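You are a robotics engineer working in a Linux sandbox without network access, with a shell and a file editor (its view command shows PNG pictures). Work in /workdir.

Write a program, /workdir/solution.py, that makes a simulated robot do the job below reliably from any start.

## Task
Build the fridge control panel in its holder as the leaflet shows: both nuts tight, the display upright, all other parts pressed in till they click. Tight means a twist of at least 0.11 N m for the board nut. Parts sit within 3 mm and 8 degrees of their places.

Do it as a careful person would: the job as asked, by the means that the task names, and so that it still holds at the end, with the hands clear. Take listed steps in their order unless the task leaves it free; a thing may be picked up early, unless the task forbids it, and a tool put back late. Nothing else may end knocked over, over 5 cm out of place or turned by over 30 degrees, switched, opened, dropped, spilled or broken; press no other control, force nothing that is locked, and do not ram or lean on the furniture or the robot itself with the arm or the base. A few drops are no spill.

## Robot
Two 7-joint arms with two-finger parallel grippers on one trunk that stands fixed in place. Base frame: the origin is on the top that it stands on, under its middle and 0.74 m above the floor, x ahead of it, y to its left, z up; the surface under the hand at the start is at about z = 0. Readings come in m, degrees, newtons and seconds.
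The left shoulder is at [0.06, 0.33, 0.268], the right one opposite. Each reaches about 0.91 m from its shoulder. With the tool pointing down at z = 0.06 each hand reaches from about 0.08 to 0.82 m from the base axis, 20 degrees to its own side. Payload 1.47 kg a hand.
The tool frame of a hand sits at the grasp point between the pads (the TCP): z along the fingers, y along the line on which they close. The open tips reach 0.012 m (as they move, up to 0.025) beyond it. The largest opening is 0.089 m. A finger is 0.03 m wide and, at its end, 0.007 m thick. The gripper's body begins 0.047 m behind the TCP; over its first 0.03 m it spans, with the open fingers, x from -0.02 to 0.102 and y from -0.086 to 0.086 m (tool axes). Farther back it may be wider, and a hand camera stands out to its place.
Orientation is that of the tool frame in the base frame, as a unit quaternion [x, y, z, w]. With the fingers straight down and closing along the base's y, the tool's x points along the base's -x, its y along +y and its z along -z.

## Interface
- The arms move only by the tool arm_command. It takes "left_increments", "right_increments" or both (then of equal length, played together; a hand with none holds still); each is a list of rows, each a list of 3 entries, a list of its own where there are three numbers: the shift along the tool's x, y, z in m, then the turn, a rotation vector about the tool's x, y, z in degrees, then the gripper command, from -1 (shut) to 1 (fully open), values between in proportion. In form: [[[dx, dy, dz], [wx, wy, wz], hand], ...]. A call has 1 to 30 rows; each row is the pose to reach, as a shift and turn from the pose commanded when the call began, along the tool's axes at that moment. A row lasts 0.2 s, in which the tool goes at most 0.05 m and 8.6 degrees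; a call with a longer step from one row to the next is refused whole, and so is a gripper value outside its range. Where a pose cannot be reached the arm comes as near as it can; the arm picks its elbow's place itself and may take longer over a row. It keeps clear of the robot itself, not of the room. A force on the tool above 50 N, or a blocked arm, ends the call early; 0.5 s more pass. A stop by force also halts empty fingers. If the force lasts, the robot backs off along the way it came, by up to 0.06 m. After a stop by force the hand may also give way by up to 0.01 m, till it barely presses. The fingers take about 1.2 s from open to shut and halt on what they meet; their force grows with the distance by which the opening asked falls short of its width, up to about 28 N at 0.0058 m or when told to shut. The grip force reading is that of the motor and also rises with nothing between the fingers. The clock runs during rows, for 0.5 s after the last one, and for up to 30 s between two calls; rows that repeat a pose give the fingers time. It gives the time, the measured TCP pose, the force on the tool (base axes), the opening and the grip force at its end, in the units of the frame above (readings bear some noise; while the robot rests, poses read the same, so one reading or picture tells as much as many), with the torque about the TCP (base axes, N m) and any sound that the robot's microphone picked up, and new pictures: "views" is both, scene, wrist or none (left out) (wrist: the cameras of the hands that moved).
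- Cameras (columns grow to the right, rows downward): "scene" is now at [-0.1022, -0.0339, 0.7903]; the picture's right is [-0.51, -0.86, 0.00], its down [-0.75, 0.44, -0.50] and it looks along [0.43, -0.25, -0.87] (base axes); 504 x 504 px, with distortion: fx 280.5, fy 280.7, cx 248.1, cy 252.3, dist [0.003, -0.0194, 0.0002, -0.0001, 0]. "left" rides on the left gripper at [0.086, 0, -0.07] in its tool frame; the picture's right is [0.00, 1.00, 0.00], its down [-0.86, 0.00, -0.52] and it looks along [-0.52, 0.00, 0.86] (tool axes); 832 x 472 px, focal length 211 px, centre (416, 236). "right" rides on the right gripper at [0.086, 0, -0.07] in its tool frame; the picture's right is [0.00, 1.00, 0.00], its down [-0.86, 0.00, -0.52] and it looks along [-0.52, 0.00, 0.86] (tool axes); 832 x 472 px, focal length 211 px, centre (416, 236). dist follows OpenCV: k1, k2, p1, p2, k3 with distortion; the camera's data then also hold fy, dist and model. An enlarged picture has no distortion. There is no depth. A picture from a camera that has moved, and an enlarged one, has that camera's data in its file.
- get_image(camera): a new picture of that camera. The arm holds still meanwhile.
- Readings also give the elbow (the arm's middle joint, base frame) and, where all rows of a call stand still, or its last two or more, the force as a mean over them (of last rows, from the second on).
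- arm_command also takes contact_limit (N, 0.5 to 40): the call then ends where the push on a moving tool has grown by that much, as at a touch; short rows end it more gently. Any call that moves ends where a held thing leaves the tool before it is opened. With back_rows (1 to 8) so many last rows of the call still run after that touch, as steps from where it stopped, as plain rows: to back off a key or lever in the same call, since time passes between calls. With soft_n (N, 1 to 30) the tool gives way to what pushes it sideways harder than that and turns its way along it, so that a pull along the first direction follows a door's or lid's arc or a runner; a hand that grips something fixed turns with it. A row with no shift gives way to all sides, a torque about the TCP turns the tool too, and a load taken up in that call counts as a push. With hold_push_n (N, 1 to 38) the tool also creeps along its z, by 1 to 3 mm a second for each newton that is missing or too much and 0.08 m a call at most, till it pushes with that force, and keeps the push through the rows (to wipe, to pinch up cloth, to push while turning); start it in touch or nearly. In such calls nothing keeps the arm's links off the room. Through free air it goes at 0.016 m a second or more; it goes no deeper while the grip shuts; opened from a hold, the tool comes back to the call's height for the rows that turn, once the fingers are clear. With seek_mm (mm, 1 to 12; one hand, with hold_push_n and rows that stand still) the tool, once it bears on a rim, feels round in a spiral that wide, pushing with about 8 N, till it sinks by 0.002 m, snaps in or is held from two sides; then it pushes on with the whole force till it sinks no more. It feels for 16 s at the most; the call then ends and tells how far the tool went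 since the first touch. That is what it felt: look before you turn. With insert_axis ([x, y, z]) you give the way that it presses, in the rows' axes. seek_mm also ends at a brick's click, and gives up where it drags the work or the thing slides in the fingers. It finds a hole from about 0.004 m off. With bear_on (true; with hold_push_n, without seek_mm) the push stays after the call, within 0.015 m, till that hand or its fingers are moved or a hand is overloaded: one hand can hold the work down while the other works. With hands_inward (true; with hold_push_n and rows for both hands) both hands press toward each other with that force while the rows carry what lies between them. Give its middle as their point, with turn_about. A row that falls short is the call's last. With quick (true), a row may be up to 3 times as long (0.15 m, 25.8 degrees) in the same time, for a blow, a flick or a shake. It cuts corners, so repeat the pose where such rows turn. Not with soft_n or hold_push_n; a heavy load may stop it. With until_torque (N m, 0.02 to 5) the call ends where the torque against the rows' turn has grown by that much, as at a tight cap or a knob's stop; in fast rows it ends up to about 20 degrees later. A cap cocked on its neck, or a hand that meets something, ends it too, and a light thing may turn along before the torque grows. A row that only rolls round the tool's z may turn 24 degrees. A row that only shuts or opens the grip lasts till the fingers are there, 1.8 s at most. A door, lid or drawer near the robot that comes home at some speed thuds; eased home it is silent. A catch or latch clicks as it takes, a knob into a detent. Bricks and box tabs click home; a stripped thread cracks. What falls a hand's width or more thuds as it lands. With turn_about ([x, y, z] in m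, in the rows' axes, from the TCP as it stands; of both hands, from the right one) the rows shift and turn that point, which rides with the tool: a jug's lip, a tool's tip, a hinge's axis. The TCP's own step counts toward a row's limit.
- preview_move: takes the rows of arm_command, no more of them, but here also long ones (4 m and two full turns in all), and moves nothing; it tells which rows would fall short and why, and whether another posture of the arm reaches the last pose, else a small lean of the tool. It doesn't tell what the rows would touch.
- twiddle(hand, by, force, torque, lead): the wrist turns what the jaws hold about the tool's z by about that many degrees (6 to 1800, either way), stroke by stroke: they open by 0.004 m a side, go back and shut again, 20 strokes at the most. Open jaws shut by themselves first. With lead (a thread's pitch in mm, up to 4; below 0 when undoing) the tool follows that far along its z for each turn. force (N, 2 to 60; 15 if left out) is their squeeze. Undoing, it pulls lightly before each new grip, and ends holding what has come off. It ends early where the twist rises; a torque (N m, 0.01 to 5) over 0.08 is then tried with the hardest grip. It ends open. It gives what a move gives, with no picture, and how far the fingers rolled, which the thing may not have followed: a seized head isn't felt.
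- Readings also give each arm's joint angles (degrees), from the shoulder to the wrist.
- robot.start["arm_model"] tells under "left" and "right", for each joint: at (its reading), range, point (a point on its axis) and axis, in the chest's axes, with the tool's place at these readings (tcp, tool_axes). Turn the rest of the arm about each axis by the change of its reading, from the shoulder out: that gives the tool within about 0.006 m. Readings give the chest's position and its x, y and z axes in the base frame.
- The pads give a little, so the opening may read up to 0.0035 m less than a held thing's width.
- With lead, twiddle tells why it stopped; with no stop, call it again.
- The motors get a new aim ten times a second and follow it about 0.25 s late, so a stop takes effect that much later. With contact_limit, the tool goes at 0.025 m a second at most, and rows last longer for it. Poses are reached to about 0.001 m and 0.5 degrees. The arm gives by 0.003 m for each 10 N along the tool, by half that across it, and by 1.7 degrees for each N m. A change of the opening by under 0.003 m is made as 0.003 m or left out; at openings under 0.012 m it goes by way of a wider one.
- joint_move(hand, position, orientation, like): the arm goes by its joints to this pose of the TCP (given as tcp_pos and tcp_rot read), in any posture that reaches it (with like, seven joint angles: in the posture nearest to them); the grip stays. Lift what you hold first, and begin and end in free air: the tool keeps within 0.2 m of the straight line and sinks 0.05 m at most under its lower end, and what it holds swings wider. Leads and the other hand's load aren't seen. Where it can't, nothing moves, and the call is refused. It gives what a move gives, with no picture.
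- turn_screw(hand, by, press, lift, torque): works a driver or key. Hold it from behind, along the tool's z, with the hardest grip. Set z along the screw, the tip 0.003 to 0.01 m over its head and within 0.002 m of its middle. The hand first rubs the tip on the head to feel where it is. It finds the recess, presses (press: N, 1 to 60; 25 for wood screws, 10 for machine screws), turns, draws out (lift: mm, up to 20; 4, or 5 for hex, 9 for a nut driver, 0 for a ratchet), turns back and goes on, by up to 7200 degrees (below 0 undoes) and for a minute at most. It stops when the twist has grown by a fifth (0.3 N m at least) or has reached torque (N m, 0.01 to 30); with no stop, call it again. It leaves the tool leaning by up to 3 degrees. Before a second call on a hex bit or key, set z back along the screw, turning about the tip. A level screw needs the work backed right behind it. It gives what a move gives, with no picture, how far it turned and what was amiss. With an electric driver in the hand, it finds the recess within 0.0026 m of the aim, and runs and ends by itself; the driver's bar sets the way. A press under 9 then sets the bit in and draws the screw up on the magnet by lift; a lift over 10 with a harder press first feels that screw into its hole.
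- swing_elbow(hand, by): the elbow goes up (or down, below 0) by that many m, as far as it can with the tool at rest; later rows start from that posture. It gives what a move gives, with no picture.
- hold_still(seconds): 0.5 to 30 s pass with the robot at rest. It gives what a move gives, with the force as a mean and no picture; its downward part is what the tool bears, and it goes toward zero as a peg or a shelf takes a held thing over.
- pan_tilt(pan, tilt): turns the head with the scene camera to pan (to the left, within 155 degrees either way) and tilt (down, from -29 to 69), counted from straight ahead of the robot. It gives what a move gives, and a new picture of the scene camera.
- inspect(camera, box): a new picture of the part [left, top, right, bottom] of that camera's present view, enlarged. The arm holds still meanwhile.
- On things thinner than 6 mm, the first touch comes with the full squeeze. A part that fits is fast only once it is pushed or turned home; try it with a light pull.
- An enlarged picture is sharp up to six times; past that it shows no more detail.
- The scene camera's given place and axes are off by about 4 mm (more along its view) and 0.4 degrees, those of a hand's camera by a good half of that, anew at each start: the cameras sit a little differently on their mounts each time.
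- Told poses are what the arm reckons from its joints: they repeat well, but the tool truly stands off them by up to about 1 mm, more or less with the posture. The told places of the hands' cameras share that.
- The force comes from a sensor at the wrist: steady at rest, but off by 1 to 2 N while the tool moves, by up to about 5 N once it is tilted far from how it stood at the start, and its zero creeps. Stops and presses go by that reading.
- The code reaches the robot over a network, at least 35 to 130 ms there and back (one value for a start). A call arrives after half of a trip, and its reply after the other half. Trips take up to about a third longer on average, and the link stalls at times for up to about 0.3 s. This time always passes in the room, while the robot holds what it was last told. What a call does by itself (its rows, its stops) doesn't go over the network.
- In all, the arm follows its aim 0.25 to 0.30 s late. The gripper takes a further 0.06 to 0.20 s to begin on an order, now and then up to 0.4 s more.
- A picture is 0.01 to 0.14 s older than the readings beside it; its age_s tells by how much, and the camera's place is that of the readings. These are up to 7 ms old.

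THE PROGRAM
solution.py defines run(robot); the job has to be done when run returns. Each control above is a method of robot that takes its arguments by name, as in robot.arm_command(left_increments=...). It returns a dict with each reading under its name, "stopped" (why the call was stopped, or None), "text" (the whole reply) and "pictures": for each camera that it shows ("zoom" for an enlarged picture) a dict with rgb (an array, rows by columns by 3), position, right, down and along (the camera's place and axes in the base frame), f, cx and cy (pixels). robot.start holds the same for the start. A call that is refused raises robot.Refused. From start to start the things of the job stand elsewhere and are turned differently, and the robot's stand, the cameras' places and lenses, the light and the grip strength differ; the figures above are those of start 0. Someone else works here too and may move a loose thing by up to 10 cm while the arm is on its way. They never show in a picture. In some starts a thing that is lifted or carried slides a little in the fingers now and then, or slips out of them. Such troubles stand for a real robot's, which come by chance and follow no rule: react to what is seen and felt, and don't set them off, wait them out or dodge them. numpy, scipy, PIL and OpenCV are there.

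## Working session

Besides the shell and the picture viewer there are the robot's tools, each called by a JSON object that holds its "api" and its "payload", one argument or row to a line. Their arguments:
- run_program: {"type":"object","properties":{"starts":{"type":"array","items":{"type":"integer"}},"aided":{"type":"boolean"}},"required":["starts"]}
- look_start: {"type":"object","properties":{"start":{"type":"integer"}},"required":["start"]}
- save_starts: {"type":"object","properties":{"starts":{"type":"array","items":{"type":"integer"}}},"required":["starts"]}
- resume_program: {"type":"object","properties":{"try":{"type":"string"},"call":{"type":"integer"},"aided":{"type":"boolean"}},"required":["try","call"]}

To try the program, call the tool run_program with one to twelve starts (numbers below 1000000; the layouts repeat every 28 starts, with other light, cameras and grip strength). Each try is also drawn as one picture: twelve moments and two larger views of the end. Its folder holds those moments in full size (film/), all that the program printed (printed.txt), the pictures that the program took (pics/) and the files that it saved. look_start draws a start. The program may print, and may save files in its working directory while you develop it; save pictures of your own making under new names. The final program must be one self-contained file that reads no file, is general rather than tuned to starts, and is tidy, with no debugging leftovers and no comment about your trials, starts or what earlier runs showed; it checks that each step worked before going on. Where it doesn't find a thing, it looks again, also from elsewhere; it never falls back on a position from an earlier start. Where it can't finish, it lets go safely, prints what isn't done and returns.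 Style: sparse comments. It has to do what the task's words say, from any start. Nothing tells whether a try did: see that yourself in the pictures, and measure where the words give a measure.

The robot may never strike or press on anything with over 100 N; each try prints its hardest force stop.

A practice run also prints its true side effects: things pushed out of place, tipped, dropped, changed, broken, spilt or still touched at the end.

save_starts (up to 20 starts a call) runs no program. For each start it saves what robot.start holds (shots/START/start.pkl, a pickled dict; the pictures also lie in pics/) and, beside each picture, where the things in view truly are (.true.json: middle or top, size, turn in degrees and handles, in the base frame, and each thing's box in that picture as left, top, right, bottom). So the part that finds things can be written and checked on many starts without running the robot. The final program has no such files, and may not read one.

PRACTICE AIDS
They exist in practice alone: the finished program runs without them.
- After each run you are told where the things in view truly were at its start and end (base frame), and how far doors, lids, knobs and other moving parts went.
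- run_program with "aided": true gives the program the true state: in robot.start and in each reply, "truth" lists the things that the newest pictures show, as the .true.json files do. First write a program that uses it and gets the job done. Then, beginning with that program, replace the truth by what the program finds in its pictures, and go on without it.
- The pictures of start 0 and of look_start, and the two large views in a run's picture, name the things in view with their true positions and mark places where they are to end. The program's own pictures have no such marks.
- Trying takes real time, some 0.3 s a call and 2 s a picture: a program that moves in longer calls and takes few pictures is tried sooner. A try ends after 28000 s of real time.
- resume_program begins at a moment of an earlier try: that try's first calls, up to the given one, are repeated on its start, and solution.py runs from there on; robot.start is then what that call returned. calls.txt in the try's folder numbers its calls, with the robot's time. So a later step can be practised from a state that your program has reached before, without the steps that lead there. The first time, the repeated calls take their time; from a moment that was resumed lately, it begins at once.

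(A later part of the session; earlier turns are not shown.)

```bash
cd /workdir && cat src/20_kinematics.py src/25_space.py src/30_arm.py src/35_pilot.py
```

```text
# ---------------------------------------------------------------- the arms' reach and their clearance

ARM_BALLS = np.array([  # link, centre from the shoulder with all joints at zero, radius
    (0, 0, 0, -.25, .066), (0, 0, 0, -.19, .052), (0, 0, 0, -.13, .052), (1, 0, 0, -.07, .052), (1, 0, 0, 0, .058),
    (1, 0, .04, 0, .055), (2, 0, .09, 0, .052), (2, 0, .1, .06, .042), (2, 0, .09, .12, .048), (2, 0, .04, .125, .052),
    (2, 0, 0, .135, .055), (2, 0, 0, .185, .048), (3, 0, 0, .235, .048), (3, 0, 0, .293, .05),
    (3, .0525, 0, .293, .053), (3, .0525, -.04, .293, .05), (4, .0525, -.068, .293, .052), (4, .02, -.072, .345, .046),
    (4, -.025, -.068, .4, .052), (4, -.025, -.035, .405, .05), (4, -.025, 0, .405, .053), (4, -.025, 0, .46, .043),
    (5, -.025, 0, .51, .043), (5, -.025, -.02, .555, .043), (5, -.025, -.05, .595, .037), (5, -.025, -.05, .6355, .045),
    (6, -.025, 0, .6355, .045), (6, -.065, 0, .6355, .046), (6, -.101, 0, .635, .046), (6, -.101, 0, .67, .043)])
HAND_BALLS = np.array([  # in the tool frame
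    (0, 0, -.17, .052), (0, 0, -.13, .042), (0, .018, -.095, .036), (0, -.018, -.095, .036), (0, .027, -.065, .024),
    (0, -.027, -.065, .024), (0, 0, -.065, .024), (-.043, 0, -.099, .027), (.091, 0, -.082, .021), (.06, 0, -.102, .012)])


def tip_depth(opening):
    """How far the finger tips reach beyond the TCP."""
    return np.sqrt(0.055 ** 2 - ((opening - 0.018) / 2) ** 2) - 0.0299


def hand_balls(opening):
    finger = [(x, .0035, -z, .0035) for x in (-.0115, -.004, .004, .0115) for z in (.0035, .009)]
    finger += [(x, .0055, -z, .0055) for x in (-.0095, 0, .0095) for z in (.016, .024, .032)]
    finger += [(0, .011, -.046, .013), (0, .022, -.057, .013), (0, .03, -.068, .013)]
    finger = np.array(finger) + [0, opening / 2, tip_depth(opening), 0]
    return np.vstack([HAND_BALLS, finger, finger * [1, -1, 1, 1]])


def tool_down(yaw, lean=(0, 0)):
    """Fingers down and closing along the heading yaw + 90 degrees; the camera lies toward yaw.

    lean: by how much the wrist leans toward the base's x and y, in radians.
    """
    return turn([-lean[1], lean[0], 0]) @ turn(EZ * yaw) @ np.diag([1.0, -1, -1])


class Chain:
    """Kinematics of one arm, for many postures at once."""

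    def __init__(self, start, side):
        model = start['arm_model'][side]
        chest = Pose(start['chest position'], np.array(start['chest axes']).T)
        self.points, self.axes = chest(model['point']), unit(np.array(model['axis']) @ chest.R.T)
        self.tool = chest @ Pose(model['tcp'], Rotation.from_matrix(np.array(model['tool_axes']).T).as_matrix())
        self.limits = np.radians(model['range']).T + [[0.04], [-0.04]]
        self.limits[1, 3] += 0.03
        self.zero = np.radians(model['at'])
        R, p = (v[0] for v in self.links(np.zeros((1, 7))))
        self.shoulder = self.points[1]
        self.link = ARM_BALLS[:, 0].astype(int)
        self.centres = np.einsum('nji,nj->ni', R[self.link], self.shoulder + ARM_BALLS[:, 1:4] - p[self.link])

    def links(self, q):
        turns = turn(((q - self.zero)[..., None] * self.axes).reshape(-1, 3)).reshape(len(q), 7, 3, 3)
        R, p = np.empty((len(q), 8, 3, 3)), np.zeros((len(q), 8, 3))
        R[:, 0] = np.eye(3)
        for j, point in enumerate(self.points):
            R[:, j + 1] = R[:, j] @ turns[:, j]
            p[:, j + 1] = p[:, j] + R[:, j] @ point - R[:, j + 1] @ point
        return R, p

    def tcp(self, q):
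        R, p = self.links(q)
        return R[:, 7] @ self.tool.p + p[:, 7], R[:, 7] @ self.tool.R

    def balls(self, q):
        R, p = self.links(q)
        centres = np.einsum('knij,nj->kni', R[:, self.link], self.centres) + p[:, self.link]
        return np.concatenate([centres, np.broadcast_to(ARM_BALLS[:, 4:], (len(q), len(self.link), 1))], 2)

    def reach(self, q, position, rotation, rounds=4):
        """Postures near q for the tool poses, what they miss by, and the way in which the elbow is free."""
        for count in range(rounds + 1):
            R, p = self.links(q)
            tcp = R[:, 7] @ self.tool.p + p[:, 7]
            miss = np.c_[position - tcp, 0.3 * turn_vector(rotation @ (R[:, 7] @ self.tool.R).transpose(0, 2, 1))]
            axes = np.einsum('knij,nj->kni', R[:, :7], self.axes)
            points = np.einsum('knij,nj->kni', R[:, :7], self.points) + p[:, :7]
            rates = np.concatenate([np.cross(axes, tcp[:, None] - points), 0.3 * axes], 2)
            if count == rounds:
                return q, np.linalg.norm(miss, axis=1), np.linalg.svd(rates)[0][:, :, 6]
            step = (rates @ np.linalg.solve(rates.transpose(0, 2, 1) @ rates + 2e-5 * np.eye(6), miss[..., None]))[..., 0]
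            q = np.clip(q + step * 0.5 / np.maximum(np.abs(step).max(1, keepdims=True), 0.5), *self.limits)


@dataclass
class Block:
    """A box to keep clear of."""
    pose: Pose
    half: np.ndarray

    @staticmethod
    def between(low, high, frame=Pose()):
        return Block(frame @ Pose(np.add(low, high) / 2), np.subtract(high, low) / 2)

    def balls(self):
        radius = max(np.sort(self.half)[1], 0.004)
        counts = np.ceil(self.half / radius).astype(int)
        axes = [np.linspace(-1, 1, n + (n > 1)) * max(h - radius, 0) for h, n in zip(self.half, counts)]
        centres = self.pose(list(itertools.product(*axes)))
        return np.c_[centres, np.full(len(centres), radius)]


def block_gaps(balls, blocks):
    """For each ball, its gap to the nearest block."""
    flat = balls.reshape(-1, 4)
    low, high = flat[:, :3].min(0), flat[:, :3].max(0)
    gaps = np.full(len(flat), 0.2)
    for block in blocks:
        extent = np.abs(block.pose.R) @ block.half + 0.12
        if (block.pose.p + extent > low).all() and (block.pose.p - extent < high).all():
            beyond = np.abs((flat[:, :3] - block.pose.p) @ block.pose.R) - block.half
            outside = np.maximum(beyond, 0)
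            distance = np.sqrt(np.einsum('ij,ij->i', outside, outside))
            inside = distance == 0
            distance[inside] = beyond[inside].max(1)
            gaps = np.minimum(gaps, distance - flat[:, 3])
    return gaps.reshape(balls.shape[:-1])


def ball_gaps(a, b):
    products = a[..., :3] @ np.swapaxes(b[..., :3], -1, -2)
    squares = (a[..., :3] ** 2).sum(-1)[..., None] + (b[..., :3] ** 2).sum(-1)[..., None, :] - 2 * products
    return (np.sqrt(np.maximum(squares, 0)) - a[..., 3:] - b[..., None, :, 3]).min((-1, -2))


class Space:
    """The free space of one arm with a given hand opening and load."""
    WEIGHTS = np.array([1, 1, 0.8, 0.8, 0.5, 0.5, 0.2])

    def __init__(self, chain, room, things, other, opening, load=None, air=0.0):
        self.chain, self.room, self.things, self.other, self.air = chain, room, things, other, air
        self.hand = hand_balls(opening) if load is None else np.vstack([hand_balls(opening), load])
        self.margin = np.where(np.arange(len(self.hand)) < len(HAND_BALLS), 0.006, 0.001)

    def hand_at(self, position, rotation):
        centres = np.einsum('kij,nj->kni', rotation, self.hand[:, :3]) + position[:, None]
        return np.concatenate([centres, np.broadcast_to(self.hand[:, 3:], (*centres.shape[:2], 1))], 2)

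    def hand_clearance(self, position, rotation):
        hand = self.hand_at(position, rotation)
        return (block_gaps(hand, self.room + self.things) - self.margin).min(1) - self.air

    def arm_clearance(self, q):
        arm, hand, link = self.chain.balls(q), self.hand_at(*self.chain.tcp(q)), self.chain.link
        body = hand[:, :len(HAND_BALLS)]
        return np.min([block_gaps(arm[:, link >= 2], self.room).min(1) - 0.014,
                       ball_gaps(np.concatenate([arm, hand[:, ::2]], 1), self.other) - 0.03,
                       ball_gaps(hand, arm[:, link <= 3]) - 0.004 - self.air,
                       ball_gaps(body, arm[:, link <= 3]) - 0.022,
                       ball_gaps(arm[:, link >= 5], arm[:, link <= 2]) - 0.022,
                       ball_gaps(arm[:, link == 4], arm[:, link <= 1]) - 0.008,
                       ball_gaps(body, arm[:, link == 4]) - 0.008], 0)

    def clearance(self, q):
        return np.minimum(self.arm_clearance(q), self.hand_clearance(*self.chain.tcp(q)))

    def strain(self, q):
        """How awkward postures are: near things, near joint limits, or with the elbow far out."""
        slack = np.minimum(q - self.chain.limits[0], self.chain.limits[1] - q)
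        return ((np.maximum(0.03 - self.arm_clearance(q), 0) / 0.02) ** 2
                + (np.maximum(0.3 - slack, 0) ** 2).sum(1) * 6 + 0.1 * np.sin(q[:, 4]) ** 2 + 0.02 * q[:, 2] ** 2)

    def eased(self, q, position, rotation, steps=(0.12,)):
        """Postures for the tool poses near q, with the elbow swung to where it has more room."""
        q, miss, free = self.chain.reach(q, position, rotation)
        for step in steps:
            tries = np.clip(q + np.array([0, step, -step])[:, None, None] * free, *self.chain.limits).reshape(-1, 7)
            tries, miss, free = self.chain.reach(tries, np.tile(position, (3, 1)), np.tile(rotation, (3, 1, 1)), 2)
            best = (self.strain(tries) + 2000 * miss).reshape(3, -1).argmin(0) * len(q) + np.arange(len(q))
            q, miss, free = tries[best], miss[best], free[best]
        return q, miss < 0.3 * MM

    def postures(self, poses, near):
        """Sound postures for the tool poses, and the index of the pose that each one reaches."""
        if not poses:
            return np.zeros((0, 7)), np.zeros(0, int)
        chain = self.chain
        seeds = [(out, lean, -out, 2.3, roll, pitch, 0)
                 for out, lean in ((0, 0), (-1, 0.4), (1, 0.4), (-1, -0.5), (1, -0.5))
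                 for roll, pitch in ((0, 0.7), (2.6, -0.5), (-2.6, -0.5))]
        index = np.repeat(np.arange(len(poses)), len(seeds) + 1)
        position, rotation = np.array([pose.p for pose in poses])[index], np.array([pose.R for pose in poses])[index]
        offset = position - chain.shoulder
        q = np.tile(np.vstack([seeds, near]), (len(poses), 1))
        q[:, 0] += np.arctan2(offset[:, 1], offset[:, 0]) * chain.axes[0, 2]
        q[len(seeds)::len(seeds) + 1] = near
        for rounds in (0, 3, 3):
            q = chain.reach(q, position, rotation, rounds)[0]
            left = chain.tcp(q)[1].transpose(0, 2, 1) @ rotation
            roll = np.arctan2(left[:, 1, 0] - left[:, 0, 1], left[:, 0, 0] + left[:, 1, 1])
            q[:, 6] = np.clip(wrap(q[:, 6] + roll * np.sign(chain.axes[6] @ chain.tool.R[:, 2])), *chain.limits[:, 6])
        q, miss, _ = chain.reach(q, position, rotation, 6)
        near_enough = miss < 0.01
        if not near_enough.any():
            return np.zeros((0, 7)), np.zeros(0, int)
        q, reached = self.eased(q[near_enough], position[near_enough], rotation[near_enough], (0.3, 0.3, 0.15))
        sound = reached & (self.clearance(q) > 0)
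        return q[sound], index[near_enough][sound]

    def distance(self, a, b):
        return np.linalg.norm((a - b) * self.WEIGHTS, axis=-1)

    def passable(self, a, b, least=0.0):
        count = int(self.distance(a, b) / 0.025) + 2
        q = a + np.linspace(0, 1, count + 1)[1:, None] * (b - a)
        return all(self.clearance(part).min() >= least for part in (q[::-6], q))

    def route(self, start, goal, generator):
        """Postures from start to goal with free straight joint moves between them, or None."""
        least = min(0.0, self.clearance(np.array([start, goal])).min() - 0.5 * MM)
        if self.passable(start, goal, least):
            return [goal]
        nodes = np.array([start, goal])
        blocked, free = {(0, 1)}, set()
        for scatter in (0.1, 0.2, 0.35, 0.5, 0.8):
            share = np.clip(generator.uniform(-0.2, 1.2, (200, 1)), 0, 1)
            fresh = start + share * (goal - start) + generator.normal(0, scatter, (200, 7))
            fresh = np.clip(fresh, *self.chain.limits)
            nodes = np.vstack([nodes, fresh[self.clearance(fresh) > 0.008][:60]])
            lengths = self.distance(nodes[:, None], nodes) + 0.15
            for _ in range(40):
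                for i, j in blocked:
                    lengths[i, j] = lengths[j, i] = 0
                before = dijkstra(lengths ** 1.3, indices=1, return_predecessors=True)[1]
                if before[0] < 0:
                    break
                path = [0]
                while path[-1] != 1:
                    path.append(before[path[-1]])
                for edge in zip(path, path[1:]):
                    if edge not in free and not self.passable(*nodes[list(edge)], least if min(edge) < 2 else 0.0):
                        blocked.add(edge)
                        break
                    free.add(edge)
                else:
                    return list(nodes[path[1:]])
        return None

    def follow(self, start, paths):
        """Postures along equally long lists of tool poses, and whether each list can be followed."""
        q = np.array(np.broadcast_to(start, (len(paths), 7)))
        least = np.minimum(0.0, self.clearance(q) - 0.5 * MM)
        sound, track = np.ones(len(paths), bool), []
        for poses in zip(*paths):
            after, reached = self.eased(q, np.array([pose.p for pose in poses]), np.array([pose.R for pose in poses]))
            sound &= reached & (self.clearance(after) >= least) & (self.distance(q, after) < 0.6)
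            q = after
            track.append(q)
        return np.stack(track, 1), sound


# ---------------------------------------------------------------- driving an arm

FULL_OPENING = 0.0887


def straight(start, end, step=0.04, angle=0.12):
    """Evenly spaced poses after start, up to end."""
    change = start.step_to(end)
    count = int(max(np.linalg.norm(change[:3]) / step, np.linalg.norm(change[3:]) / angle)) + 1
    return [start.nudged(change * k / count) for k in range(1, count + 1)]


class Link:
    """The robot and its newest readings."""

    def __init__(self, robot):
        self.robot, self.readings = robot, dict(robot.start)

    def call(self, name, **arguments):
        try:
            reply = getattr(self.robot, name)(**arguments)
        except self.robot.Refused as refusal:
            raise Refusal(f'{name} was refused: {refusal}') from None
        self.readings.update(reply)
        return reply


class Arm:
    def __init__(self, link, side):
        self.link, self.side = link, side
        self.chain = Chain(link.robot.start, side)
        self.grip = self.opening
        self.mount, self.tint = np.zeros(6), None

    def reading(self, name):
        return np.array(self.link.readings[f'{self.side}_{name}'])

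    @property
    def tool(self):
        return Pose(self.reading('tcp_pos'), Rotation.from_quat(self.reading('tcp_rot')).as_matrix())

    @property
    def joints(self):
        return np.radians(self.reading('joint angles'))

    @property
    def opening(self):
        return float(self.reading('opening'))

    def balls(self):
        hand = hand_balls(self.opening)
        return np.vstack([self.chain.balls(self.joints[None])[0], np.c_[self.tool(hand[:, :3]), hand[:, 3]]])

    def play(self, poses, **options):
        """Runs through tool poses, which count from the measured pose."""
        back = self.tool.inv()
        command = float(np.clip(2 * self.grip / FULL_OPENING - 1, -1, 1))
        rows = [[step.p.tolist(), np.degrees(turn_vector(step.R)).tolist(), command]
                for step in (back @ pose for pose in poses)]
        return self.link.call('arm_command', **{f'{self.side}_increments': rows}, **options)

    def move(self, pose, step=0.02, **options):
        distance = np.linalg.norm(pose.p - self.tool.p)
        return self.play(straight(self.tool, pose, max(step, distance / 29)), **options)

    def shift(self, by, step=0.02, **options):
        return self.move(self.tool.shifted(by), step, **options)

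    def rest(self, rows=2, **options):
        return self.play([self.tool] * rows, **options)

        self.grip = opening
        self.rest(3)

    def swing(self, posture):
        """Goes to a posture by the joints."""
        position, rotation = (v[0] for v in self.chain.tcp(posture[None]))
        reply = self.link.call('joint_move', hand=self.side, position=position.tolist(),
                               orientation=Rotation.from_matrix(rotation).as_quat().tolist(),
                               like=np.degrees(posture).tolist())
        if reply['stopped']:
            raise Trouble(f'the {self.side} arm was stopped on its way')


class Pilot:
    """Moves the arms clear of the room, the things on the bench and each other."""

    def __init__(self, robot):
        self.link = Link(robot)
        self.left, self.right = Arm(self.link, 'left'), Arm(self.link, 'right')
        self.random = np.random.default_rng(1)
        self.room, self.things = [], {}

    def space(self, arm, skip=(), opening=None, load=None, air=0.0):
        other = self.left if arm is self.right else self.right
        things = [block for name, blocks in self.things.items() if name not in skip for block in blocks]
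        return Space(arm.chain, self.room, things, other.balls(), arm.opening if opening is None else opening, load, air)

    def drive(self, arm, space, postures):
        """Goes through postures; tells whether the way stayed free."""
        for posture in postures:
            begin = arm.joints
            count = int(space.distance(begin, posture) / 0.6) + 1
            for k in range(1, count + 1):
                aim = begin + (posture - begin) * k / count
                if not space.passable(arm.joints, aim, min(0, *space.clearance(np.array([arm.joints, aim]))) - 3 * MM):
                    return False
                arm.swing(aim)
        return True

    def travel(self, arm, space, goals):
        """Goes to the first of the postures to which there is a way; returns its index."""
        for index, goal in enumerate(goals[:6]):
            for _ in range(3):
                route = space.route(arm.joints, goal, self.random)
                if route is None:
                    break
                try:
                    if self.drive(arm, space, route):
                        return index
                except Refusal:
                    break
        raise Trouble(f'no free way for the {arm.side} arm')

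    def go(self, arm, poses, **surroundings):
        """Goes to one of the tool poses."""
        space = self.space(arm, **{'air': 0.008, **surroundings})
        postures, index = space.postures(poses, arm.joints)
        if not len(postures):
            raise Trouble(f'out of reach of the {arm.side} arm')
        order = np.argsort(space.strain(postures) + 0.5 * space.distance(postures, arm.joints))
        return poses[index[order[self.travel(arm, space, postures[order])]]]
```

```bash
cd /workdir && cat dev/common.py dev/dims.py dev/logs.py dev/logwrap.py dev/build.sh dev/m2.py dev/m3.py dev/m4.py dev/m5.py dev/truth.py
```

```text
import sys,glob,os,pickle,json
sys.path.insert(0,'/workdir/dev')
from logs import *
from PIL import Image
for _f in sorted(glob.glob('/workdir/src/*.py')): exec(compile(open(_f).read(),_f,'exec'),globals())
np.set_printoptions(precision=4,suppress=True,linewidth=200)
def bright(rgb): return (255*(rgb/255.)**0.7).astype(np.uint8)
def draw(fit,view,k=1,im=None):
    if im is None: im=cv2.resize(bright(view.rgb),None,fx=k,fy=k,interpolation=cv2.INTER_CUBIC)
    for s,h in zip(fit.sightings,fit.hits):
        if s.view is view:
            for p,ok in zip(s.pixels(fit.x),h):
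                cv2.circle(im,tuple(np.rint(((p+0.5)*k-0.5)*16).astype(int).tolist()),12,(0,255,255) if ok>0.3 else (255,0,0),-1,cv2.LINE_AA,4)
    return im
def tile(ims,cols,out,scale=1):
    w=max(i.shape[1] for i in ims); h=max(i.shape[0] for i in ims)
    S=np.zeros((h*((len(ims)+cols-1)//cols),w*cols,3),np.uint8)
    for k,i in enumerate(ims): S[k//cols*h:k//cols*h+i.shape[0],k%cols*w:k%cols*w+i.shape[1]]=i
    if scale!=1: S=cv2.resize(S,None,fx=scale,fy=scale,interpolation=cv2.INTER_AREA)
    Image.fromarray(S).save(out)
def ortho(view,pose,z,u0,u1,v0,v1,s=6,grid=10):
    U,V=np.meshgrid(np.arange(u0,u1,1/s),np.arange(v1,v0,-1/s))
    m=view.project(pose(np.stack([U,V,U*0+z],-1)*MM)).astype(np.float32)
    im=bright(cv2.remap(view.rgb,m,None,cv2.INTER_CUBIC))
    if grid:
        for k in range(int(np.ceil(u0/grid)),int(u1/grid)+1):
            x=int(round((k*grid-u0)*s)); cv2.putText(im,str(k*grid),(x+2,12),0,0.4,(255,255,0))
            for j in range(int(np.ceil(v0/grid)),int(v1/grid)+1):
                cv2.circle(im,(x,int(round((v1-j*grid)*s))),1,(255,0,255),-1)
    return im
def loadpic(f):
    j=json.load(open(f.replace('.png','.json'))); j={k:(np.array(v) if isinstance(v,list) else v) for k,v in j.items()}
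    j['rgb']=np.asarray(Image.open(f).convert('RGB')); j['file']=f; return j
from common import *
def fit_dims(build,dims,views,poses,rounds=(.003,.002,.0015,.001,.0007,.0005),fixed=(),pose_spread=(.003,.003,.003,.004,.004,.01),dim_spread=2.0):
    dims=dict(dims); names=[n for n in dims if n not in fixed]; poses=list(poses); d0=dict(dims); p0=list(poses)
    for far in rounds:
        S=build(**dims); D=[]
        for n in names:
            for e in (1e-4,-1e-4):
                S2=build(**{**dims,n:dims[n]+e})
                if S2.points.shape==S.points.shape: break
            D.append((S2.points-S.points)/e)
        D=np.array(D); rows=[];F=[];W=[];N=[];sg=[]
        for k,(v,p) in enumerate(zip(views,poses)):
            s=Sighting(v,S,lambda x,v,p=p:(p.nudged(x),v.camera),np.zeros(6),far); sg.append(s)
            f,w=s.peaks(far); J=np.zeros((len(f),len(names)+6*len(views)))
            J[:,len(names)+6*k:len(names)+6*k+6]=s.slopes(np.zeros(6))
            for i in range(len(names)):
                J[:,i]=((v.project(p(s.points+D[i][s.index]*0.01))-s.origin)*s.normal).sum(1)/0.01
            rows.append(J);F.append(f);W.append(w);N.append(np.maximum(.3*far/s.pixel,.5))
        J=np.vstack(rows);F=np.concatenate(F);W=np.concatenate(W);N=np.concatenate(N)
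        sp=np.r_[[dim_spread]*len(names),np.tile(pose_spread,len(views))]
        off=np.r_[[d0[n]-dims[n] for n in names],np.concatenate([a.step_to(b) for a,b in zip(poses,p0)])]
        st=np.zeros(J.shape[1])
        for _ in range(8):
            m=F-J@st; w=W/(N**2+m**2)*N**2/(N**2+.25*m**2); H=J.T@(w[:,None]*J)+np.diag(1/sp**2)
            st=np.linalg.solve(H,J.T@(w*F)+off/sp**2)
        for i,n in enumerate(names): dims[n]+=st[i]
        poses=[p.nudged(st[len(names)+6*k:len(names)+6*k+6]) for k,p in enumerate(poses)]
    sd=np.sqrt(np.diag(np.linalg.inv(H)))
    print(' '.join(f'{n}={dims[n]:.2f}({sd[i]:.2f})' for i,n in enumerate(names)))
    S=build(**dims); fits=[fit_pose([v],S,p,FLAT,(1e-5,)*3,reach=(.0005,))[1] for v,p in zip(views,poses)]
    print('scores',[round(f.score,2) for f in fits])
    return dims,poses,fits
def frame(S,u,l,w,t,h,shape=rectangle,colour=BRIGHT):
    if shape is rectangle:
        S.patch(rectangle(u,0,l+2*t,w+2*t),h,ANY); S.patch(rectangle(u,0,l,w),h,-colour)
        for s in (-1,1):
            S.solid(rectangle(u+s*(l+t)/2,0,t,w+2*t),0,h); S.solid(rectangle(u,s*(w+t)/2,l+2*t,t),0,h)
    else:
        S.patch(circle(u,0,l+2*t,24),h,ANY); S.patch(circle(u,0,l,24),h,-colour)
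        o,i=circle(u,0,l+2*t,12),circle(u,0,l,12)
        for k in range(12): S.solid(np.array([i[k-1],o[k-1],o[k],i[k]]),0,h)
def bundle(build,dims,pictures,pose,mount,rounds=(.003,.002,.0015,.001,.0007,.0005),fixed=(),pose_spread=(.001,.001,1e-5,1e-5,1e-5,.005),mount_spread=(.003,.003,.006,.005,.005,.005),view_spread=(.0004,.0004,.0004,.001,.001,.001),dim_spread=2.0,screens=None):
    dims=dict(dims); names=[n for n in dims if n not in fixed]; nd=len(names); nv=len(pictures)
    views=[View(p) for p in pictures]
    if screens:
        for v,s in zip(views,screens): v.screens=s
    x=np.r_[[dims[n] for n in names],np.zeros(6),mount,np.zeros(6*nv)]; x0=x.copy()
    sp=np.r_[[dim_spread]*nd,pose_spread,mount_spread,np.tile(view_spread,nv)]
    def place(y,v): return pose.nudged(y[:6]),v.told.nudged(y[12:18])@Pose().nudged(y[6:12])
    for far in rounds:
        dims.update(zip(names,x)); S=build(**dims); D=[]
        for n in names:
            for e in (1e-4,-1e-4):
                S2=build(**{**dims,n:dims[n]+e})
                if S2.points.shape==S.points.shape: break
            D.append((S2.points-S.points)/e)
        D=np.array(D); rows=[];F=[];W=[];N=[]
        for k,v in enumerate(views):
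            idx=np.r_[nd:nd+12,nd+12+6*k:nd+18+6*k]; y=x[idx]
            s=Sighting(v,S,place,y,far)
            if not len(s.index): continue
            f,w=s.peaks(far); J=np.zeros((len(f),len(x))); J[:,idx]=s.slopes(y); p,c=place(y,v)
            for i in range(nd): J[:,i]=((v.project(p(s.points+D[i][s.index]*0.01),c)-s.origin)*s.normal).sum(1)/0.01
            rows.append(J);F.append(f);W.append(w);N.append(np.maximum(.3*far/s.pixel,.5))
        J=np.vstack(rows);F=np.concatenate(F);W=np.concatenate(W);N=np.concatenate(N); st=np.zeros(len(x))
        for _ in range(8):
            m=F-J@st; w=0.3*W/(N**2+m**2)*N**2/(N**2+.25*m**2); H=J.T@(w[:,None]*J)+np.diag(1/sp**2)
            st=np.linalg.solve(H,J.T@(w*F)+(x0-x)/sp**2)
        x=x+st
    dims.update(zip(names,x)); sd=np.sqrt(np.diag(np.linalg.inv(H)))
    print(' '.join(f'{n}={dims[n]:.2f}({sd[i]:.2f})' for i,n in enumerate(names)))
    print('pose',x[nd:nd+6]*1e3,'mount',x[nd+6:nd+12]*1e3,'sd',sd[nd+6:nd+12]*1e3)
    print('views',(x[nd+12:].reshape(-1,6)*1e3).std(0))
    S=build(**dims); fits=[]
    for k,v in enumerate(views):
        p,v.camera=place(x[np.r_[nd:nd+12,nd+12+6*k:nd+18+6*k]],v)
        fits.append(fit_pose([v],S,p,FLAT,(1e-6,)*3,reach=(.0005,))[1])
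    print('scores',[round(f.score,2) for f in fits])
    return dims,views,fits,x[nd+6:nd+12]
def general(make,dims,x0,spread,rounds=(.002,.0015,.001,.0007,.0005,.0005),fixed=(),dim_spread=2.0,x=None):
    """make(**dims) -> list of (view,shape,place)"""
    dims=dict(dims); names=[n for n in dims if n not in fixed]; nd=len(names); d0=np.array([dims[n] for n in names]); x0=np.array(x0,float); x=x0.copy() if x is None else np.array(x)
    sp=np.r_[[dim_spread]*nd,spread]
    for far in rounds:
        I=make(**dims); D=[]
        for n in names:
            for e in (1e-4,-1e-4):
                I2=make(**{**dims,n:dims[n]+e})
                if all(a[1].points.shape==b[1].points.shape for a,b in zip(I,I2)): break
            D.append([(b[1].points-a[1].points)/e for a,b in zip(I,I2)])
        rows=[];F=[];W=[];N=[]
        for k,(v,S,place) in enumerate(I):
            s=Sighting(v,S,place,x,far)
            if not len(s.index): continue
            f,w=s.peaks(far); J=np.zeros((len(f),nd+len(x))); J[:,nd:]=s.slopes(x); p,c=place(x,v)
            for i in range(nd): J[:,i]=((v.project(p(s.points+D[i][k][s.index]*0.01),c)-s.origin)*s.normal).sum(1)/0.01
            rows.append(J);F.append(f);W.append(w);N.append(np.maximum(.3*far/s.pixel,.5))
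        J=np.vstack(rows);F=np.concatenate(F);W=np.concatenate(W);N=np.concatenate(N); st=np.zeros(nd+len(x))
        off=np.r_[d0-[dims[n] for n in names],x0-x]
        for _ in range(8):
            m=F-J@st; w=0.3*W/(N**2+m**2)*N**2/(N**2+.25*m**2); H=J.T@(w[:,None]*J)+np.diag(1/sp**2)
            st=np.linalg.solve(H,J.T@(w*F)+off/sp**2)
        for i,n in enumerate(names): dims[n]+=st[i]
        x=x+st[nd:]
    sd=np.sqrt(np.diag(np.linalg.inv(H)))
    print(' '.join(f'{n}={dims[n]:.2f}({sd[i]:.2f})' for i,n in enumerate(names)))
    fit=fit_edges(make(**dims),x,np.full(len(x),1e-7),reach=(.0005,))
    print('scores',[round(float(h.mean()),2) for h in fit.hits])
    return dims,x,sd[nd:],fit
def toolof(p,side='right'):
    r=p['reading']; return Pose(r[side+'_tcp_pos'],Rotation.from_quat(r[side+'_tcp_rot']).as_matrix())
import pickle,glob,json,numpy as np,os
from PIL import Image
def loadlog(d,rgb=True):
    log=pickle.load(open(d+'/log.pkl','rb'))
    js=sorted(glob.glob(d+'/pics/*.json')); js=[j for j in js if 'true' not in j]
    meta=[(j,json.load(open(j))) for j in js]; used=set()
    last=None
    for n,kw,r in log:
        if 'right_tcp_pos' in r: last=r
        for c,p in r.get('pictures',{}).items():
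            for j,m in meta:
                if j not in used and j.endswith('_'+c+'.json') and abs(m.get('age_s',0)-p.get('age_s',0))<1e-6 and ('position' not in m or np.allclose(m['position'],p['position'])):
                    used.add(j); p['file']=j[:-5]+'.png'; p['reading']=last; p['hand']=kw.get('camera',c)
                    if rgb: p['rgb']=np.asarray(Image.open(p['file']).convert('RGB'))
                    break
    return log
def pics(d,rgb=True):
    return [p for n,kw,r in loadlog(d,rgb) for p in r.get('pictures',{}).values() if 'file' in p]
class Logged:
    def __init__(s,robot):
        s._r=robot; s.start=robot.start; s.Refused=robot.Refused; s.log=[('start',{},s._strip(robot.start))]
    def _strip(s,r):
        o={k:v for k,v in r.items() if k!='pictures'}
        o['pictures']={c:{a:b for a,b in p.items() if a!='rgb'} for c,p in (r.get('pictures') or {}).items()}
        return o
    def __getattr__(s,n):
        f=getattr(s._r,n)
        def g(**kw):
            try: r=f(**kw)
            except s.Refused as e:
                s.log.append((n,kw,{'refused':str(e)})); raise
            s.log.append((n,kw,s._strip(r))); return r
        return g
_run=run
def run(robot):
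    import pickle
    L=Logged(robot)
    try: _run(L)
    finally: pickle.dump(L.log,open('log.pkl','wb'))
#!/bin/bash
# build.sh [extra dev files...] : solution.py = src + extras
cd /workdir; cat src/*.py "$@" > solution.py; python -m py_compile solution.py
from dims import *
from m1 import bp,hp
mount=np.array([-0.0001,0,0.005,0,0,0])
def board(L,W,th,hu,hd,ru,rp,rl,rt,rh,bu,bp,bl,bt,bh,du,dp,dl,dw,dt,dh,pw,pl,s1,sp,sw,sh,fu,fp,fl,fw,fh,t0,t1,tv,tw,gi,gl):
    S=Shape(2.0); S.prism(rectangle(0,0,L,W),-th,0,GREEN)
    for u in (ru-rp,ru+rp,bu-bp,bu+bp,du-dp,du+dp): S.patch(rectangle(u,0,pw,pl),0,RED)
    for u in (-hu,hu): S.patch(circle(u,0,hd,12),0,-GREEN)
    frame(S,ru,rl,rl,rt,rh); frame(S,bu,bl,bl,bt,bh,circle); frame(S,du,dl,dw,dt,dh)
    for k in range(3):
        S.prism(rectangle(s1+k*sp,0,sw,sw),0,sh,-GREEN); S.solid(circle(s1+k*sp,0,5,8),sh,23)
    for s in (-1,1):
        S.prism(rectangle(fu+s*fp,0,fl,fw),0,fh,-GREEN)
        U=np.array([[gi,-gl],[gi+gl*0+7,-gl]])
    S.patch(np.array([[t0,tv],[t1,tv-tw],[t1,tv+tw]]),0,RED)
    return S.done()
d=dict(L=300,W=42,th=2,hu=138,hd=6.8,ru=-62.2,rp=5.1,rl=21.5,rt=2.5,rh=6,bu=-32.2,bp=3.4,bl=17.5,bt=3,bh=6,du=12,dp=16,dl=49.5,dw=25.5,dt=2.5,dh=6,pw=2.8,pl=8.4,s1=52,sp=26,sw=12,sh=5,fu=-98.5,fp=15,fl=11,fw=13,fh=12,t0=-148.5,t1=-134.5,tv=-16.5,tw=4,gi=1,gl=1)
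V=[View(p,mount) for p in bp]; b0=Pose.flat(0.225,-0.229,0.015,np.radians(-88)); S=board(**d)
poses=[fit_pose([v],S,b0,LEVEL,(.01,.01,.005,.1),search=[(.005,.001),(.005,.001),(0.003,0.0015),(.02,.01)])[0] for v in V]
d,poses,fits=fit_dims(board,d,V,poses,fixed=('gi','gl','W'))
print([round(p.p[2]*1e3,1) for p in poses])
tile([draw(fits[i],V[i]) for i in (1,3,4,7,8,9)],2,'pics/a.png',1)
from dims import *
from m1 import hp
def frame_only(L,W,l,w,h,t0,t1,tv,tw,qz,**k):
    S=Shape(2.5)
    S.patch(rectangle(0,0,L,W),h,RED); S.patch(rectangle(0,0,l,w),h,-RED)
    S.patch(np.array([[t0,tv],[t1,tv-tw],[t1,tv+tw]]),qz,RED)
    return S.done()
def holder(L,W,l,w,h,pz,ql,qw,qz,rl,rv,rw,rz,su,bd,bz,sd,sz,t0,t1,tv,tw,tl,tb,tz,pl,pw):
    S=Shape(2.5)
    S.patch(rectangle(0,0,L,W),h,ANY); S.patch(rectangle(0,0,l,w),h,-BRIGHT)
    for s in (-1,1):
        S.solid(rectangle(s*(L+l)/4,0,(L-l)/2,W),0,h); S.solid(rectangle(0,s*(W+w)/4,L,(W-w)/2),0,h)
    S.patch(rectangle(0,0,pl,pw),pz,BRIGHT)
    S.prism(rectangle(0,0,ql,qw),pz,qz,creases=True)
    for s in (-1,1):
        S.prism(rectangle(0,s*rv,rl,rw),qz,rz,creases=True)
        S.prism(circle(s*su,0,bd,24),qz,bz,creases=True)
        S.prism(circle(s*su,0,sd,12),bz,sz,ANY,foot=False)
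        S.patch(rectangle(s*(tl+L/2)/2,0,tl-L/2,tb),tz)
    S.patch(np.array([[t0,tv],[t1,tv-tw],[t1,tv+tw]]),qz,RED)
    return S.done()
d=dict(L=342,W=78,l=328,w=64,h=18,pz=16,ql=311,qw=48,qz=19,rl=248,rv=10.5,rw=6,rz=21,su=138,bd=18,bz=21,sd=5,sz=39,t0=-148,t1=-134,tv=-16,tw=4,tl=195,tb=24,tz=2,pl=326,pw=62)
h0=Pose.flat(.315,-.265,0,-np.pi/2)
if __name__=='__main__':
  mount=np.array([0.001,0,0.005,0,0,0])
  k='L W l w h t0 t1 tv tw qz'.split()
  d1,V,fits,m=bundle(frame_only,{n:d[n] for n in k},hp,h0,mount,rounds=(.003,.003,.002,.002,.0015,.001,.001,.0007))
  d.update(d1)
  d,V,fits,m=bundle(holder,d,hp,h0,m,rounds=(.0015,.0015,.001,.001,.0007,.0005,.0005),fixed=('pl','pw'))
  tile([draw(fits[i],V[i],2)[:700,:1100] if i!=5 else draw(fits[i],V[i],2)[:700,300:1400] for i in (0,5,8,11)],2,'pics/a.png',0.85)
from common import *
from truth import layout
def leaf_pose(t,back=0.0,lean=27):
    yaw=np.radians(t['yaw']); F=Pose.flat(t['centre'][0],t['centre'][1],0,yaw)
    return F@Pose((0,-t['size'][1]/2+back,0),turn(EX*np.radians(90-lean)))
if __name__=='__main__':
    ims=[]
    for s in range(0,28,2):
        t=[x for x in layout(s) if x['name']=='leaflet'][0]
        P=leaf_pose(t); best=None
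        for c in ('right','left'):
            v=View(loadpic(f'shots/{s}/pics/000_{c}.png'))
            d=np.linalg.norm(v.camera.p-P((0,.1,0)))
            if best is None or d<best[0]: best=d,v
        im=ortho(best[1],P,0,-230,230,-20,320,1.1,0); cv2.putText(im,f'{s} {t["size"]} {t["yaw"]}',(4,14),0,.45,(255,255,0)); ims.append(im)
    tile(ims[:12],3,'/tmp/s.png')
from dims import *
ps=[p for p in pics('runs/006_start0') if p['file'][-12:-9] in('123','126','128','130')]
CAM=Pose((.0856,0,-.0715),np.c_[[0,1,0],[-.8559,0,-.5172],[-.5172,0,.8559]])
def fingers(o,px,pz,py,bx,by,kx,ky,kz,**k):
    f=Shape(1.0)
    f.prism(rectangle(0,py/2,2*px,py),pz,36,-BRIGHT); f.prism(rectangle(0,(py+by)/2,2*bx,by-py),0,38,-BRIGHT); f.prism(rectangle(0,(by+ky)/2,2*kx,ky-by),kz,34,-BRIGHT)
    S=Shape(1.0)
    for a in (0,np.pi): S.add(f,Pose(R=turn(EZ*a))@Pose((0,o/2,0)))
    return S.done()
V=[View(p) for p in ps]
def make(**d):
    I=[]
    for k,(p,v) in enumerate(zip(ps,V)):
        o=p['reading']['right_opening']; T=v.told@CAM.inv()@Pose((0,0,tip_depth(o)),np.diag([1.,-1,-1]))
        I.append((v,fingers(o+d.get(f'o{k}',0)*MM,**d),lambda x,v,T=T:(T,v.told@Pose().nudged(x))))
    return I
if __name__=='__main__':
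  for kx,kz in((8,14.5),(6.5,16)):
    m=np.array([2.2,-1.0,7,3,-.6,-1.4])*1e-3
    d,x,sd,fit=general(make,dict(px=15,pz=0,py=2.2,bx=15,by=7,kx=kx,ky=13,kz=kz,o3=-1.5),m,[.002,.002,.002,.001,.001,.002],rounds=(.001,.001,.001,.0007,.0005,.0004,.0003))
    print(x*1e3,sd*1e3)
  tile([draw(fit,v) for v in V],2,'/tmp/s.png',.9)
import json,glob,pickle,numpy as np
def layout(s):
    th=[]
    for f in glob.glob(f'/workdir/shots/{s}/pics/*.true.json')+glob.glob(f'/workdir/dev/truth/{s}.json'):
        for t in json.load(open(f))['things']:
            if not any(u['name']==t['name'] and np.linalg.norm(np.subtract(u['centre'],t['centre']))<.005 for u in th): th.append(t)
    g={t['name']:t for t in th}
    if 'panel back plate' not in g:
        d=g['dishcloth']['centre']; th.append(dict(name='panel back plate',centre=[d[0]-.076,d[1]-.389,.026],size=[.326,.062,.027],yaw=-90))
        g['panel back plate']=th[-1]
    if 'leaflet' not in g: th.append(dict(name='leaflet',centre=[.64,g['panel back plate']['centre'][1],.133],size=[.42,.193,.265],yaw=-90))
    return th
```

```bash
cd /workdir && cat dev/lib2.py dev/e9.py dev/e10.py
```

```text
np.set_printoptions(precision=1,suppress=True,linewidth=200)
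class X(Pilot):
    def __init__(s,robot,hy):
        for k in MODEL: robot.start.setdefault(k,MODEL[k])
        Pilot.__init__(s,robot); s.a=s.right; s.T={}; s.hy=hy; s.H=Pose.flat(.315,hy,0,-np.pi/2)
        s.room=[Block.between((-1,-2,-1),(2,2,0)),Block.between((-2,-3,-1),(2,hy-.35,2)),Block.between((-.15,-.035,0),(0.0,.035,.9)),Block.between((.15,hy+.42,0),(1,1,.15)),Block.between((.3,hy+.29,0),(.5,1,.05))]
        s.room.append(Block.between((0,-.3,0),(.05,.7,.297),Pose((.55,hy,0),turn(EY*np.radians(27)))))
        s.things={'all':[Block.between((0.1,-1,0),(.6,1,.04))]}
        call=s.link.call
        def c(name,**k):
            r=call(name,**k); s.note(r); return r
        s.link.call=c; s.note(robot.start)
        if s.a.reading('gripper_force')>5: s.a.grip=0
    def note(s,r):
        if 'right_tcp_pos' in r: s.last=r
        for t in r.get('truth') or []:
            n=t['name']
            if n=='board nut':
                L=s.T.setdefault('nuts',[]); L[:]=[q for q in L if np.linalg.norm(np.array(q['centre'])-t['centre'])>0.01]+[t]; s.fresh=[u for u in r['truth'] if u['name']==n]
            else: s.T[n]=t
    def say(s,tag):
        r=s.last; h=s.a.side; T=s.a.tool
        extra=[l for l in r['text'].split('\n') if l.split(':')[0] not in r or 'heard' in l]
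        extra=[l[:260] for l in extra if 'joints allow' not in l and not l.startswith(('truth','stops so far','hardest','stopped'))]
        print(f"{tag:10s} t{r['time']} uvz{s.H.inv()(T.p)*1e3} lean{np.degrees(T.R[:2,2])} F{r[h+'_contact_force']} M{r[h+'_moment']} o{r[h+'_opening']*1e3:.1f} g{r[h+'_gripper_force']}",(r['stopped'] or '')[:70],' | '.join(extra))
    def tr(s,*names):
        for n in names:
            for t in (s.fresh if n=='nuts' else [s.T[n]]): print('     truth',t['name'],s.H.inv()(t['centre'])*1e3,t.get('yaw'),t.get('tilt'),t.get('foot_top_z'))
    def exact(s,pose,n=3):
        s.a.move(pose)
        for k in range(n):
            e=s.a.tool.step_to(pose)
            if np.abs(e[:2]).max()<0.00055 and np.abs(e[3:]).max()<0.005: break
            s.a.move(pose)
        return s.a.tool.step_to(pose)
    def shot(s,k=2.0,at=(0,0,.03)):
        q=np.array([[0,1,0],[-.856,0,-.517],[-.517,0,.856]])@(np.array(at)-[.0856,0,-.0715]); u,v=np.array([416,236])+211*q[:2]/q[2]; w,h=416/k,236/k
        u=min(max(u,w),832-w); v=min(max(v,h),472-h)
        return s.link.call('inspect',camera=s.a.side,box=[int(round(x)) for x in (u-w,v-h,u+w,v+h)])
    def down(s,d,limit=4,tag='down',step=.001):
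        s.a.shift(-EZ*d,step,contact_limit=limit); s.say(tag)
    def dz(s,d,step=.01): s.a.shift(EZ*d,step)
    def pick(s,c,yaws,w,ztip,extra=.012,dx=0):
        s.a.set_grip(w+extra)
        P=s.go(s.a,[Pose((c[0],c[1],.085),tool_down(np.radians(y)))@Pose((dx,0,0)) for y in yaws]); s.shot(3)
        s.exact(Pose((*P.p[:2],ztip+tip_depth(w)+.022),P.R)); s.shot(3)
        s.down(s.a.tool.p[2]-ztip-tip_depth(w),6,step=.004); s.a.set_grip(0); s.say('grip'); s.shot(3)
        s.dz(.095-s.a.tool.p[2]); s.say('lift'); return P
    def over(s,u,v,yaw,z=.095):
        P=Pose(s.H((u*MM,v*MM,z)),tool_down(np.radians(yaw)))
        if s.a.tool.p[2]<.09: s.dz(.095-s.a.tool.p[2])
        s.go(s.a,[P]); return P
    def raw(s,rows,**k):
        return s.link.call('arm_command',**{s.a.side+'_increments':[[[0,0,z],[0,0,d],2*g/FULL_OPENING-1] for z,d,g in rows]},**k)
    def press(b,u,v,top,yaw,forces=(10,20,30,37)):
        a=b.a; a.set_grip(0); P=Pose(b.H((u*MM,v*MM,top+tip_depth(0)+.006)),tool_down(np.radians(yaw))); b.exact(P)
        b.down(.012,3,'touch')
        for f in forces:
            r=a.rest(6,hold_push_n=f); b.say(f'push{f}')
            if r.get('heard'): break
        b.dz(.03)

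def run(robot):
    b=X(robot,-.165); a=b.a
    def uv(n): return b.H.inv()(b.T[n]['centre'])*1e3
    # fuse, leaning toward the camera
    a.set_grip(.016); lean=np.radians(25)
    def grasp(c,yaw,dip):
        R=tool_down(yaw)@turn(EY*lean)
        corner=np.array([.015,0,tip_depth(.006)])
        low=min([corner,corner*[-1,1,1]],key=lambda k:(R@k)[2])
        ax=np.array([np.cos(yaw),np.sin(yaw),0])
        return Pose(np.array(c)-EZ*dip-R@low+ax*0.003*np.sign(low[0]),R)
    G=grasp((.399,-.004,.015),np.radians(-97),.0035); print('R',G.R)
    b.go(a,[G.shifted(EZ*.05)]); b.shot(3); b.exact(G.shifted(EZ*.012)); b.shot(4)
    b.down(.012,4,'down',.002); b.shot(4); a.set_grip(0); b.say('grip'); b.shot(4); b.dz(.06); b.say('lift'); b.shot(4); b.tr('fuse')
    G=grasp(b.H((-.097,0,.038)),np.radians(-90),.0035)
    b.go(a,[G.shifted(EZ*.04)]); b.shot(3); b.exact(G.shifted(EZ*.012)); b.shot(2); b.shot(5); b.tr('fuse','circuit board')
    e=uv('circuit board')+[-98,0,0]-uv('fuse'); e[2]=0; print(e); b.exact(G.shifted(EZ*.012+b.H.R@e*MM)); b.shot(5); b.tr('fuse')
    b.down(.016,3,'in'); b.shot(5); b.tr('fuse')
    a.set_grip(.014); b.say('open'); b.dz(.035); b.shot(2); b.shot(4); b.tr('fuse')
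    f=uv('fuse'); b.over(f[0],f[1],0); b.shot(3); b.press(f[0],f[1],f[2]*MM+.003,0,(6,12,18,24,30,37)); b.shot(4); b.tr('fuse'); b.dz(.02)
    # far nut
    b.pick((.397,-.254),[-90,90,0,180],.02,.003); P=b.over(138,0,-90); b.shot(3)
    b.exact(Pose((*P.p[:2],.046+tip_depth(.02)),P.R)); b.shot(2); b.shot(5); b.tr('nuts','panel back plate')
    b.down(.015,3,'nut on'); b.shot(4); b.tr('nuts')
    b.raw([(0,24,0),(0,48,0),(0,48,0)]); tot=48; sunk=0; o=.026
    for k in range(30):
        dz=.001 if tot/360*.0008>sunk+.0005 and sunk<.0055 else 0; sunk+=dz
        r=b.raw([(0,0,o)]+[(dz,-24*i,o) for i in (1,2,3,4,4)]+[(dz,-96,0)]+[(dz,-96+24*i,0) for i in (1,2,3,4,4)],until_torque=.06); tot+=96
        if r['stopped']: b.say(f'{tot}'); b.shot(4); b.tr('nuts'); break
    def nut():
        b.shot(6); print('   nut',[(t['yaw'],t['foot_top_z']) for t in b.fresh if t['centre'][2]>.02],'tool yaw',round(np.degrees(a.tool.yaw),1))
    for q in (.08,.12,.16,.2,.25,.3,.4):
        b.raw([(0,0,o)]*2); b.exact(Pose(a.tool.p,tool_down(np.radians(-70)))); b.raw([(0,0,0)]*3); a.grip=0; b.say('regrip'); nut()
        b.raw([(0,2*i,0) for i in range(1,26)],until_torque=q); b.say(f'q{q}'); nut(); a.grip=o
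    a.set_grip(.03); b.dz(.05)
    # cover
    b.things={'all':[Block.between((0.1,-1,0),(.6,1,.052))]}
    b.pick((.48,-.165),[-90],.056,.022,.016); b.dz(.02); b.tr('panel cover')
    P=Pose(b.H((0,0,.115)),tool_down(-np.pi/2)); b.exact(P); b.shot(1); b.tr('panel cover','panel back plate')
    e=uv('panel back plate')-uv('panel cover'); e[2]=0; print(e)
    b.exact(Pose(b.H((e[0]*MM,e[1]*MM,.056+.022+tip_depth(.056))),P.R)); b.shot(1); b.shot(3); b.tr('panel cover')
    b.down(.045,4,'cover',.003); b.shot(2); b.tr('panel cover')
    for f in (8,14,20,26):
        r=a.rest(6,hold_push_n=f); b.say(f'hold{f}'); b.shot(5); b.tr('panel cover')
        if r.get('heard'): break
    b.raw([(-.002,0,0)]*2); a.set_grip(.07); b.dz(.04); b.shot(2); b.tr('panel cover')
    if not r.get('heard'):
        b.press(-30,0,b.T['panel cover']['foot_top_z'][1],-90); b.shot(2); b.tr('panel cover')
    b.dz(.02)
    for name,c,u in (('green key cap',(.382,-.121),104),('orange key cap',(.279,-.449),52)):
        b.things={}
        b.pick(c,[-90,90,0,180],.015,.009); b.dz(.01); P=Pose(b.H((u*MM,0,.105)),tool_down(-np.pi/2)); b.go(a,[P]); b.shot(2)
        b.exact(Pose((*P.p[:2],.058+.009+tip_depth(.015)),P.R)); b.shot(2); b.shot(5); b.tr(name,'circuit board')
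        e=uv('circuit board')+[u,0,0]-uv(name); e[2]=0; print(e); b.exact(a.tool.shifted(b.H.R@e*MM)); b.shot(5)
        b.down(.02,4,'cap'); b.shot(5); b.tr(name)
        for f in (8,14,20,26):
            r=a.rest(6,hold_push_n=f); b.say(f'hold{f}'); b.shot(5); b.tr(name)
            if r.get('heard'): break
        b.raw([(-.002,0,0)]*2); a.set_grip(.025); b.dz(.04); b.shot(3); b.tr(name)

def run(robot):
    T={t['name']:t for t in robot.start['truth']}
    b=X(robot,T['panel back plate']['centre'][1]); a=b.a; tags=[]
    def look(tag,p,k):
        c=(a.tool@Pose((.0856,0,-.0715))).p; b.shot(k,a.tool.inv()(np.array(p))); tags.append(tag)
    def fing():
        for o in (.0887,.05,.02):
            a.set_grip(o); b.shot(3,(0,0,.005)); tags.append('fingers')
    b.things={'all':[Block.between((0.1,-1,0),(.6,1,.055))]}
    b.go(b.left,[Pose((.33,.33,.42),tool_down(np.pi))])
    fing(); a.set_grip(.0887)
    def rolls(tag,c,z,k,h,yaws=(-180,-90,0,90)):
        sp=b.space(a,air=.005)
        q,_=sp.postures([Pose((c[0],c[1],z),tool_down(np.pi))],a.joints)
        if not len(q): print('no',tag); return
        q=q[np.argmin(sp.strain(q))]
        for j7 in (-135,-45,45,135)[::1 if a.joints[6]<0 else -1]:
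            g=q.copy(); g[6]=np.radians(j7)
            if sp.clearance(g[None])[0]<0: continue
            b.travel(a,sp,[g]); look(tag,(c[0],c[1],h),k)
    rolls('holder',b.H((-.12,0,0)),.11,2,.02)
    rolls('holder',b.H((.12,0,0)),.11,2,.02)
    for u in (60,-60):
        a.set_grip(0); b.over(u,0,0,.1); b.exact(Pose(b.H((u*MM,0,.056)),tool_down(0))); b.down(.012,3,'touch'); look('touch',b.H((u*MM,0,.02)),1.5); b.dz(.05)
    fing(); a.set_grip(.0887)
    if abs(T['circuit board']['centre'][0]-.206)<.002:
        for n in ('relay','buzzer','number display','green key cap','board nut','fuse'):
            t=b.T['nuts'][0] if n=='board nut' else b.T[n]
            rolls(n,t['centre'],.08,5,.008)
        c=Pose.flat(*b.T['panel cover']['centre'][:2],0,-np.pi/2)
        for u in (120,40,-110): rolls('cover',c((u*MM,-.01,0)),.14,2,.034)
        c=Pose.flat(.206,-.202,0,np.radians(-93))
        for u in (-98,78): rolls('board',c((u*MM,.02,0)),.1,3,.02)
    for p in ((.36,b.hy,.2),(.36,b.hy+.15,.25)):
        a.set_grip(0); b.go(a,[Pose(p,tool_down(np.pi,(-.6,0)))]); b.link.call('get_image',camera='right'); tags.append('leaflet')
    import json; json.dump(tags,open('tags.json','w'))
```

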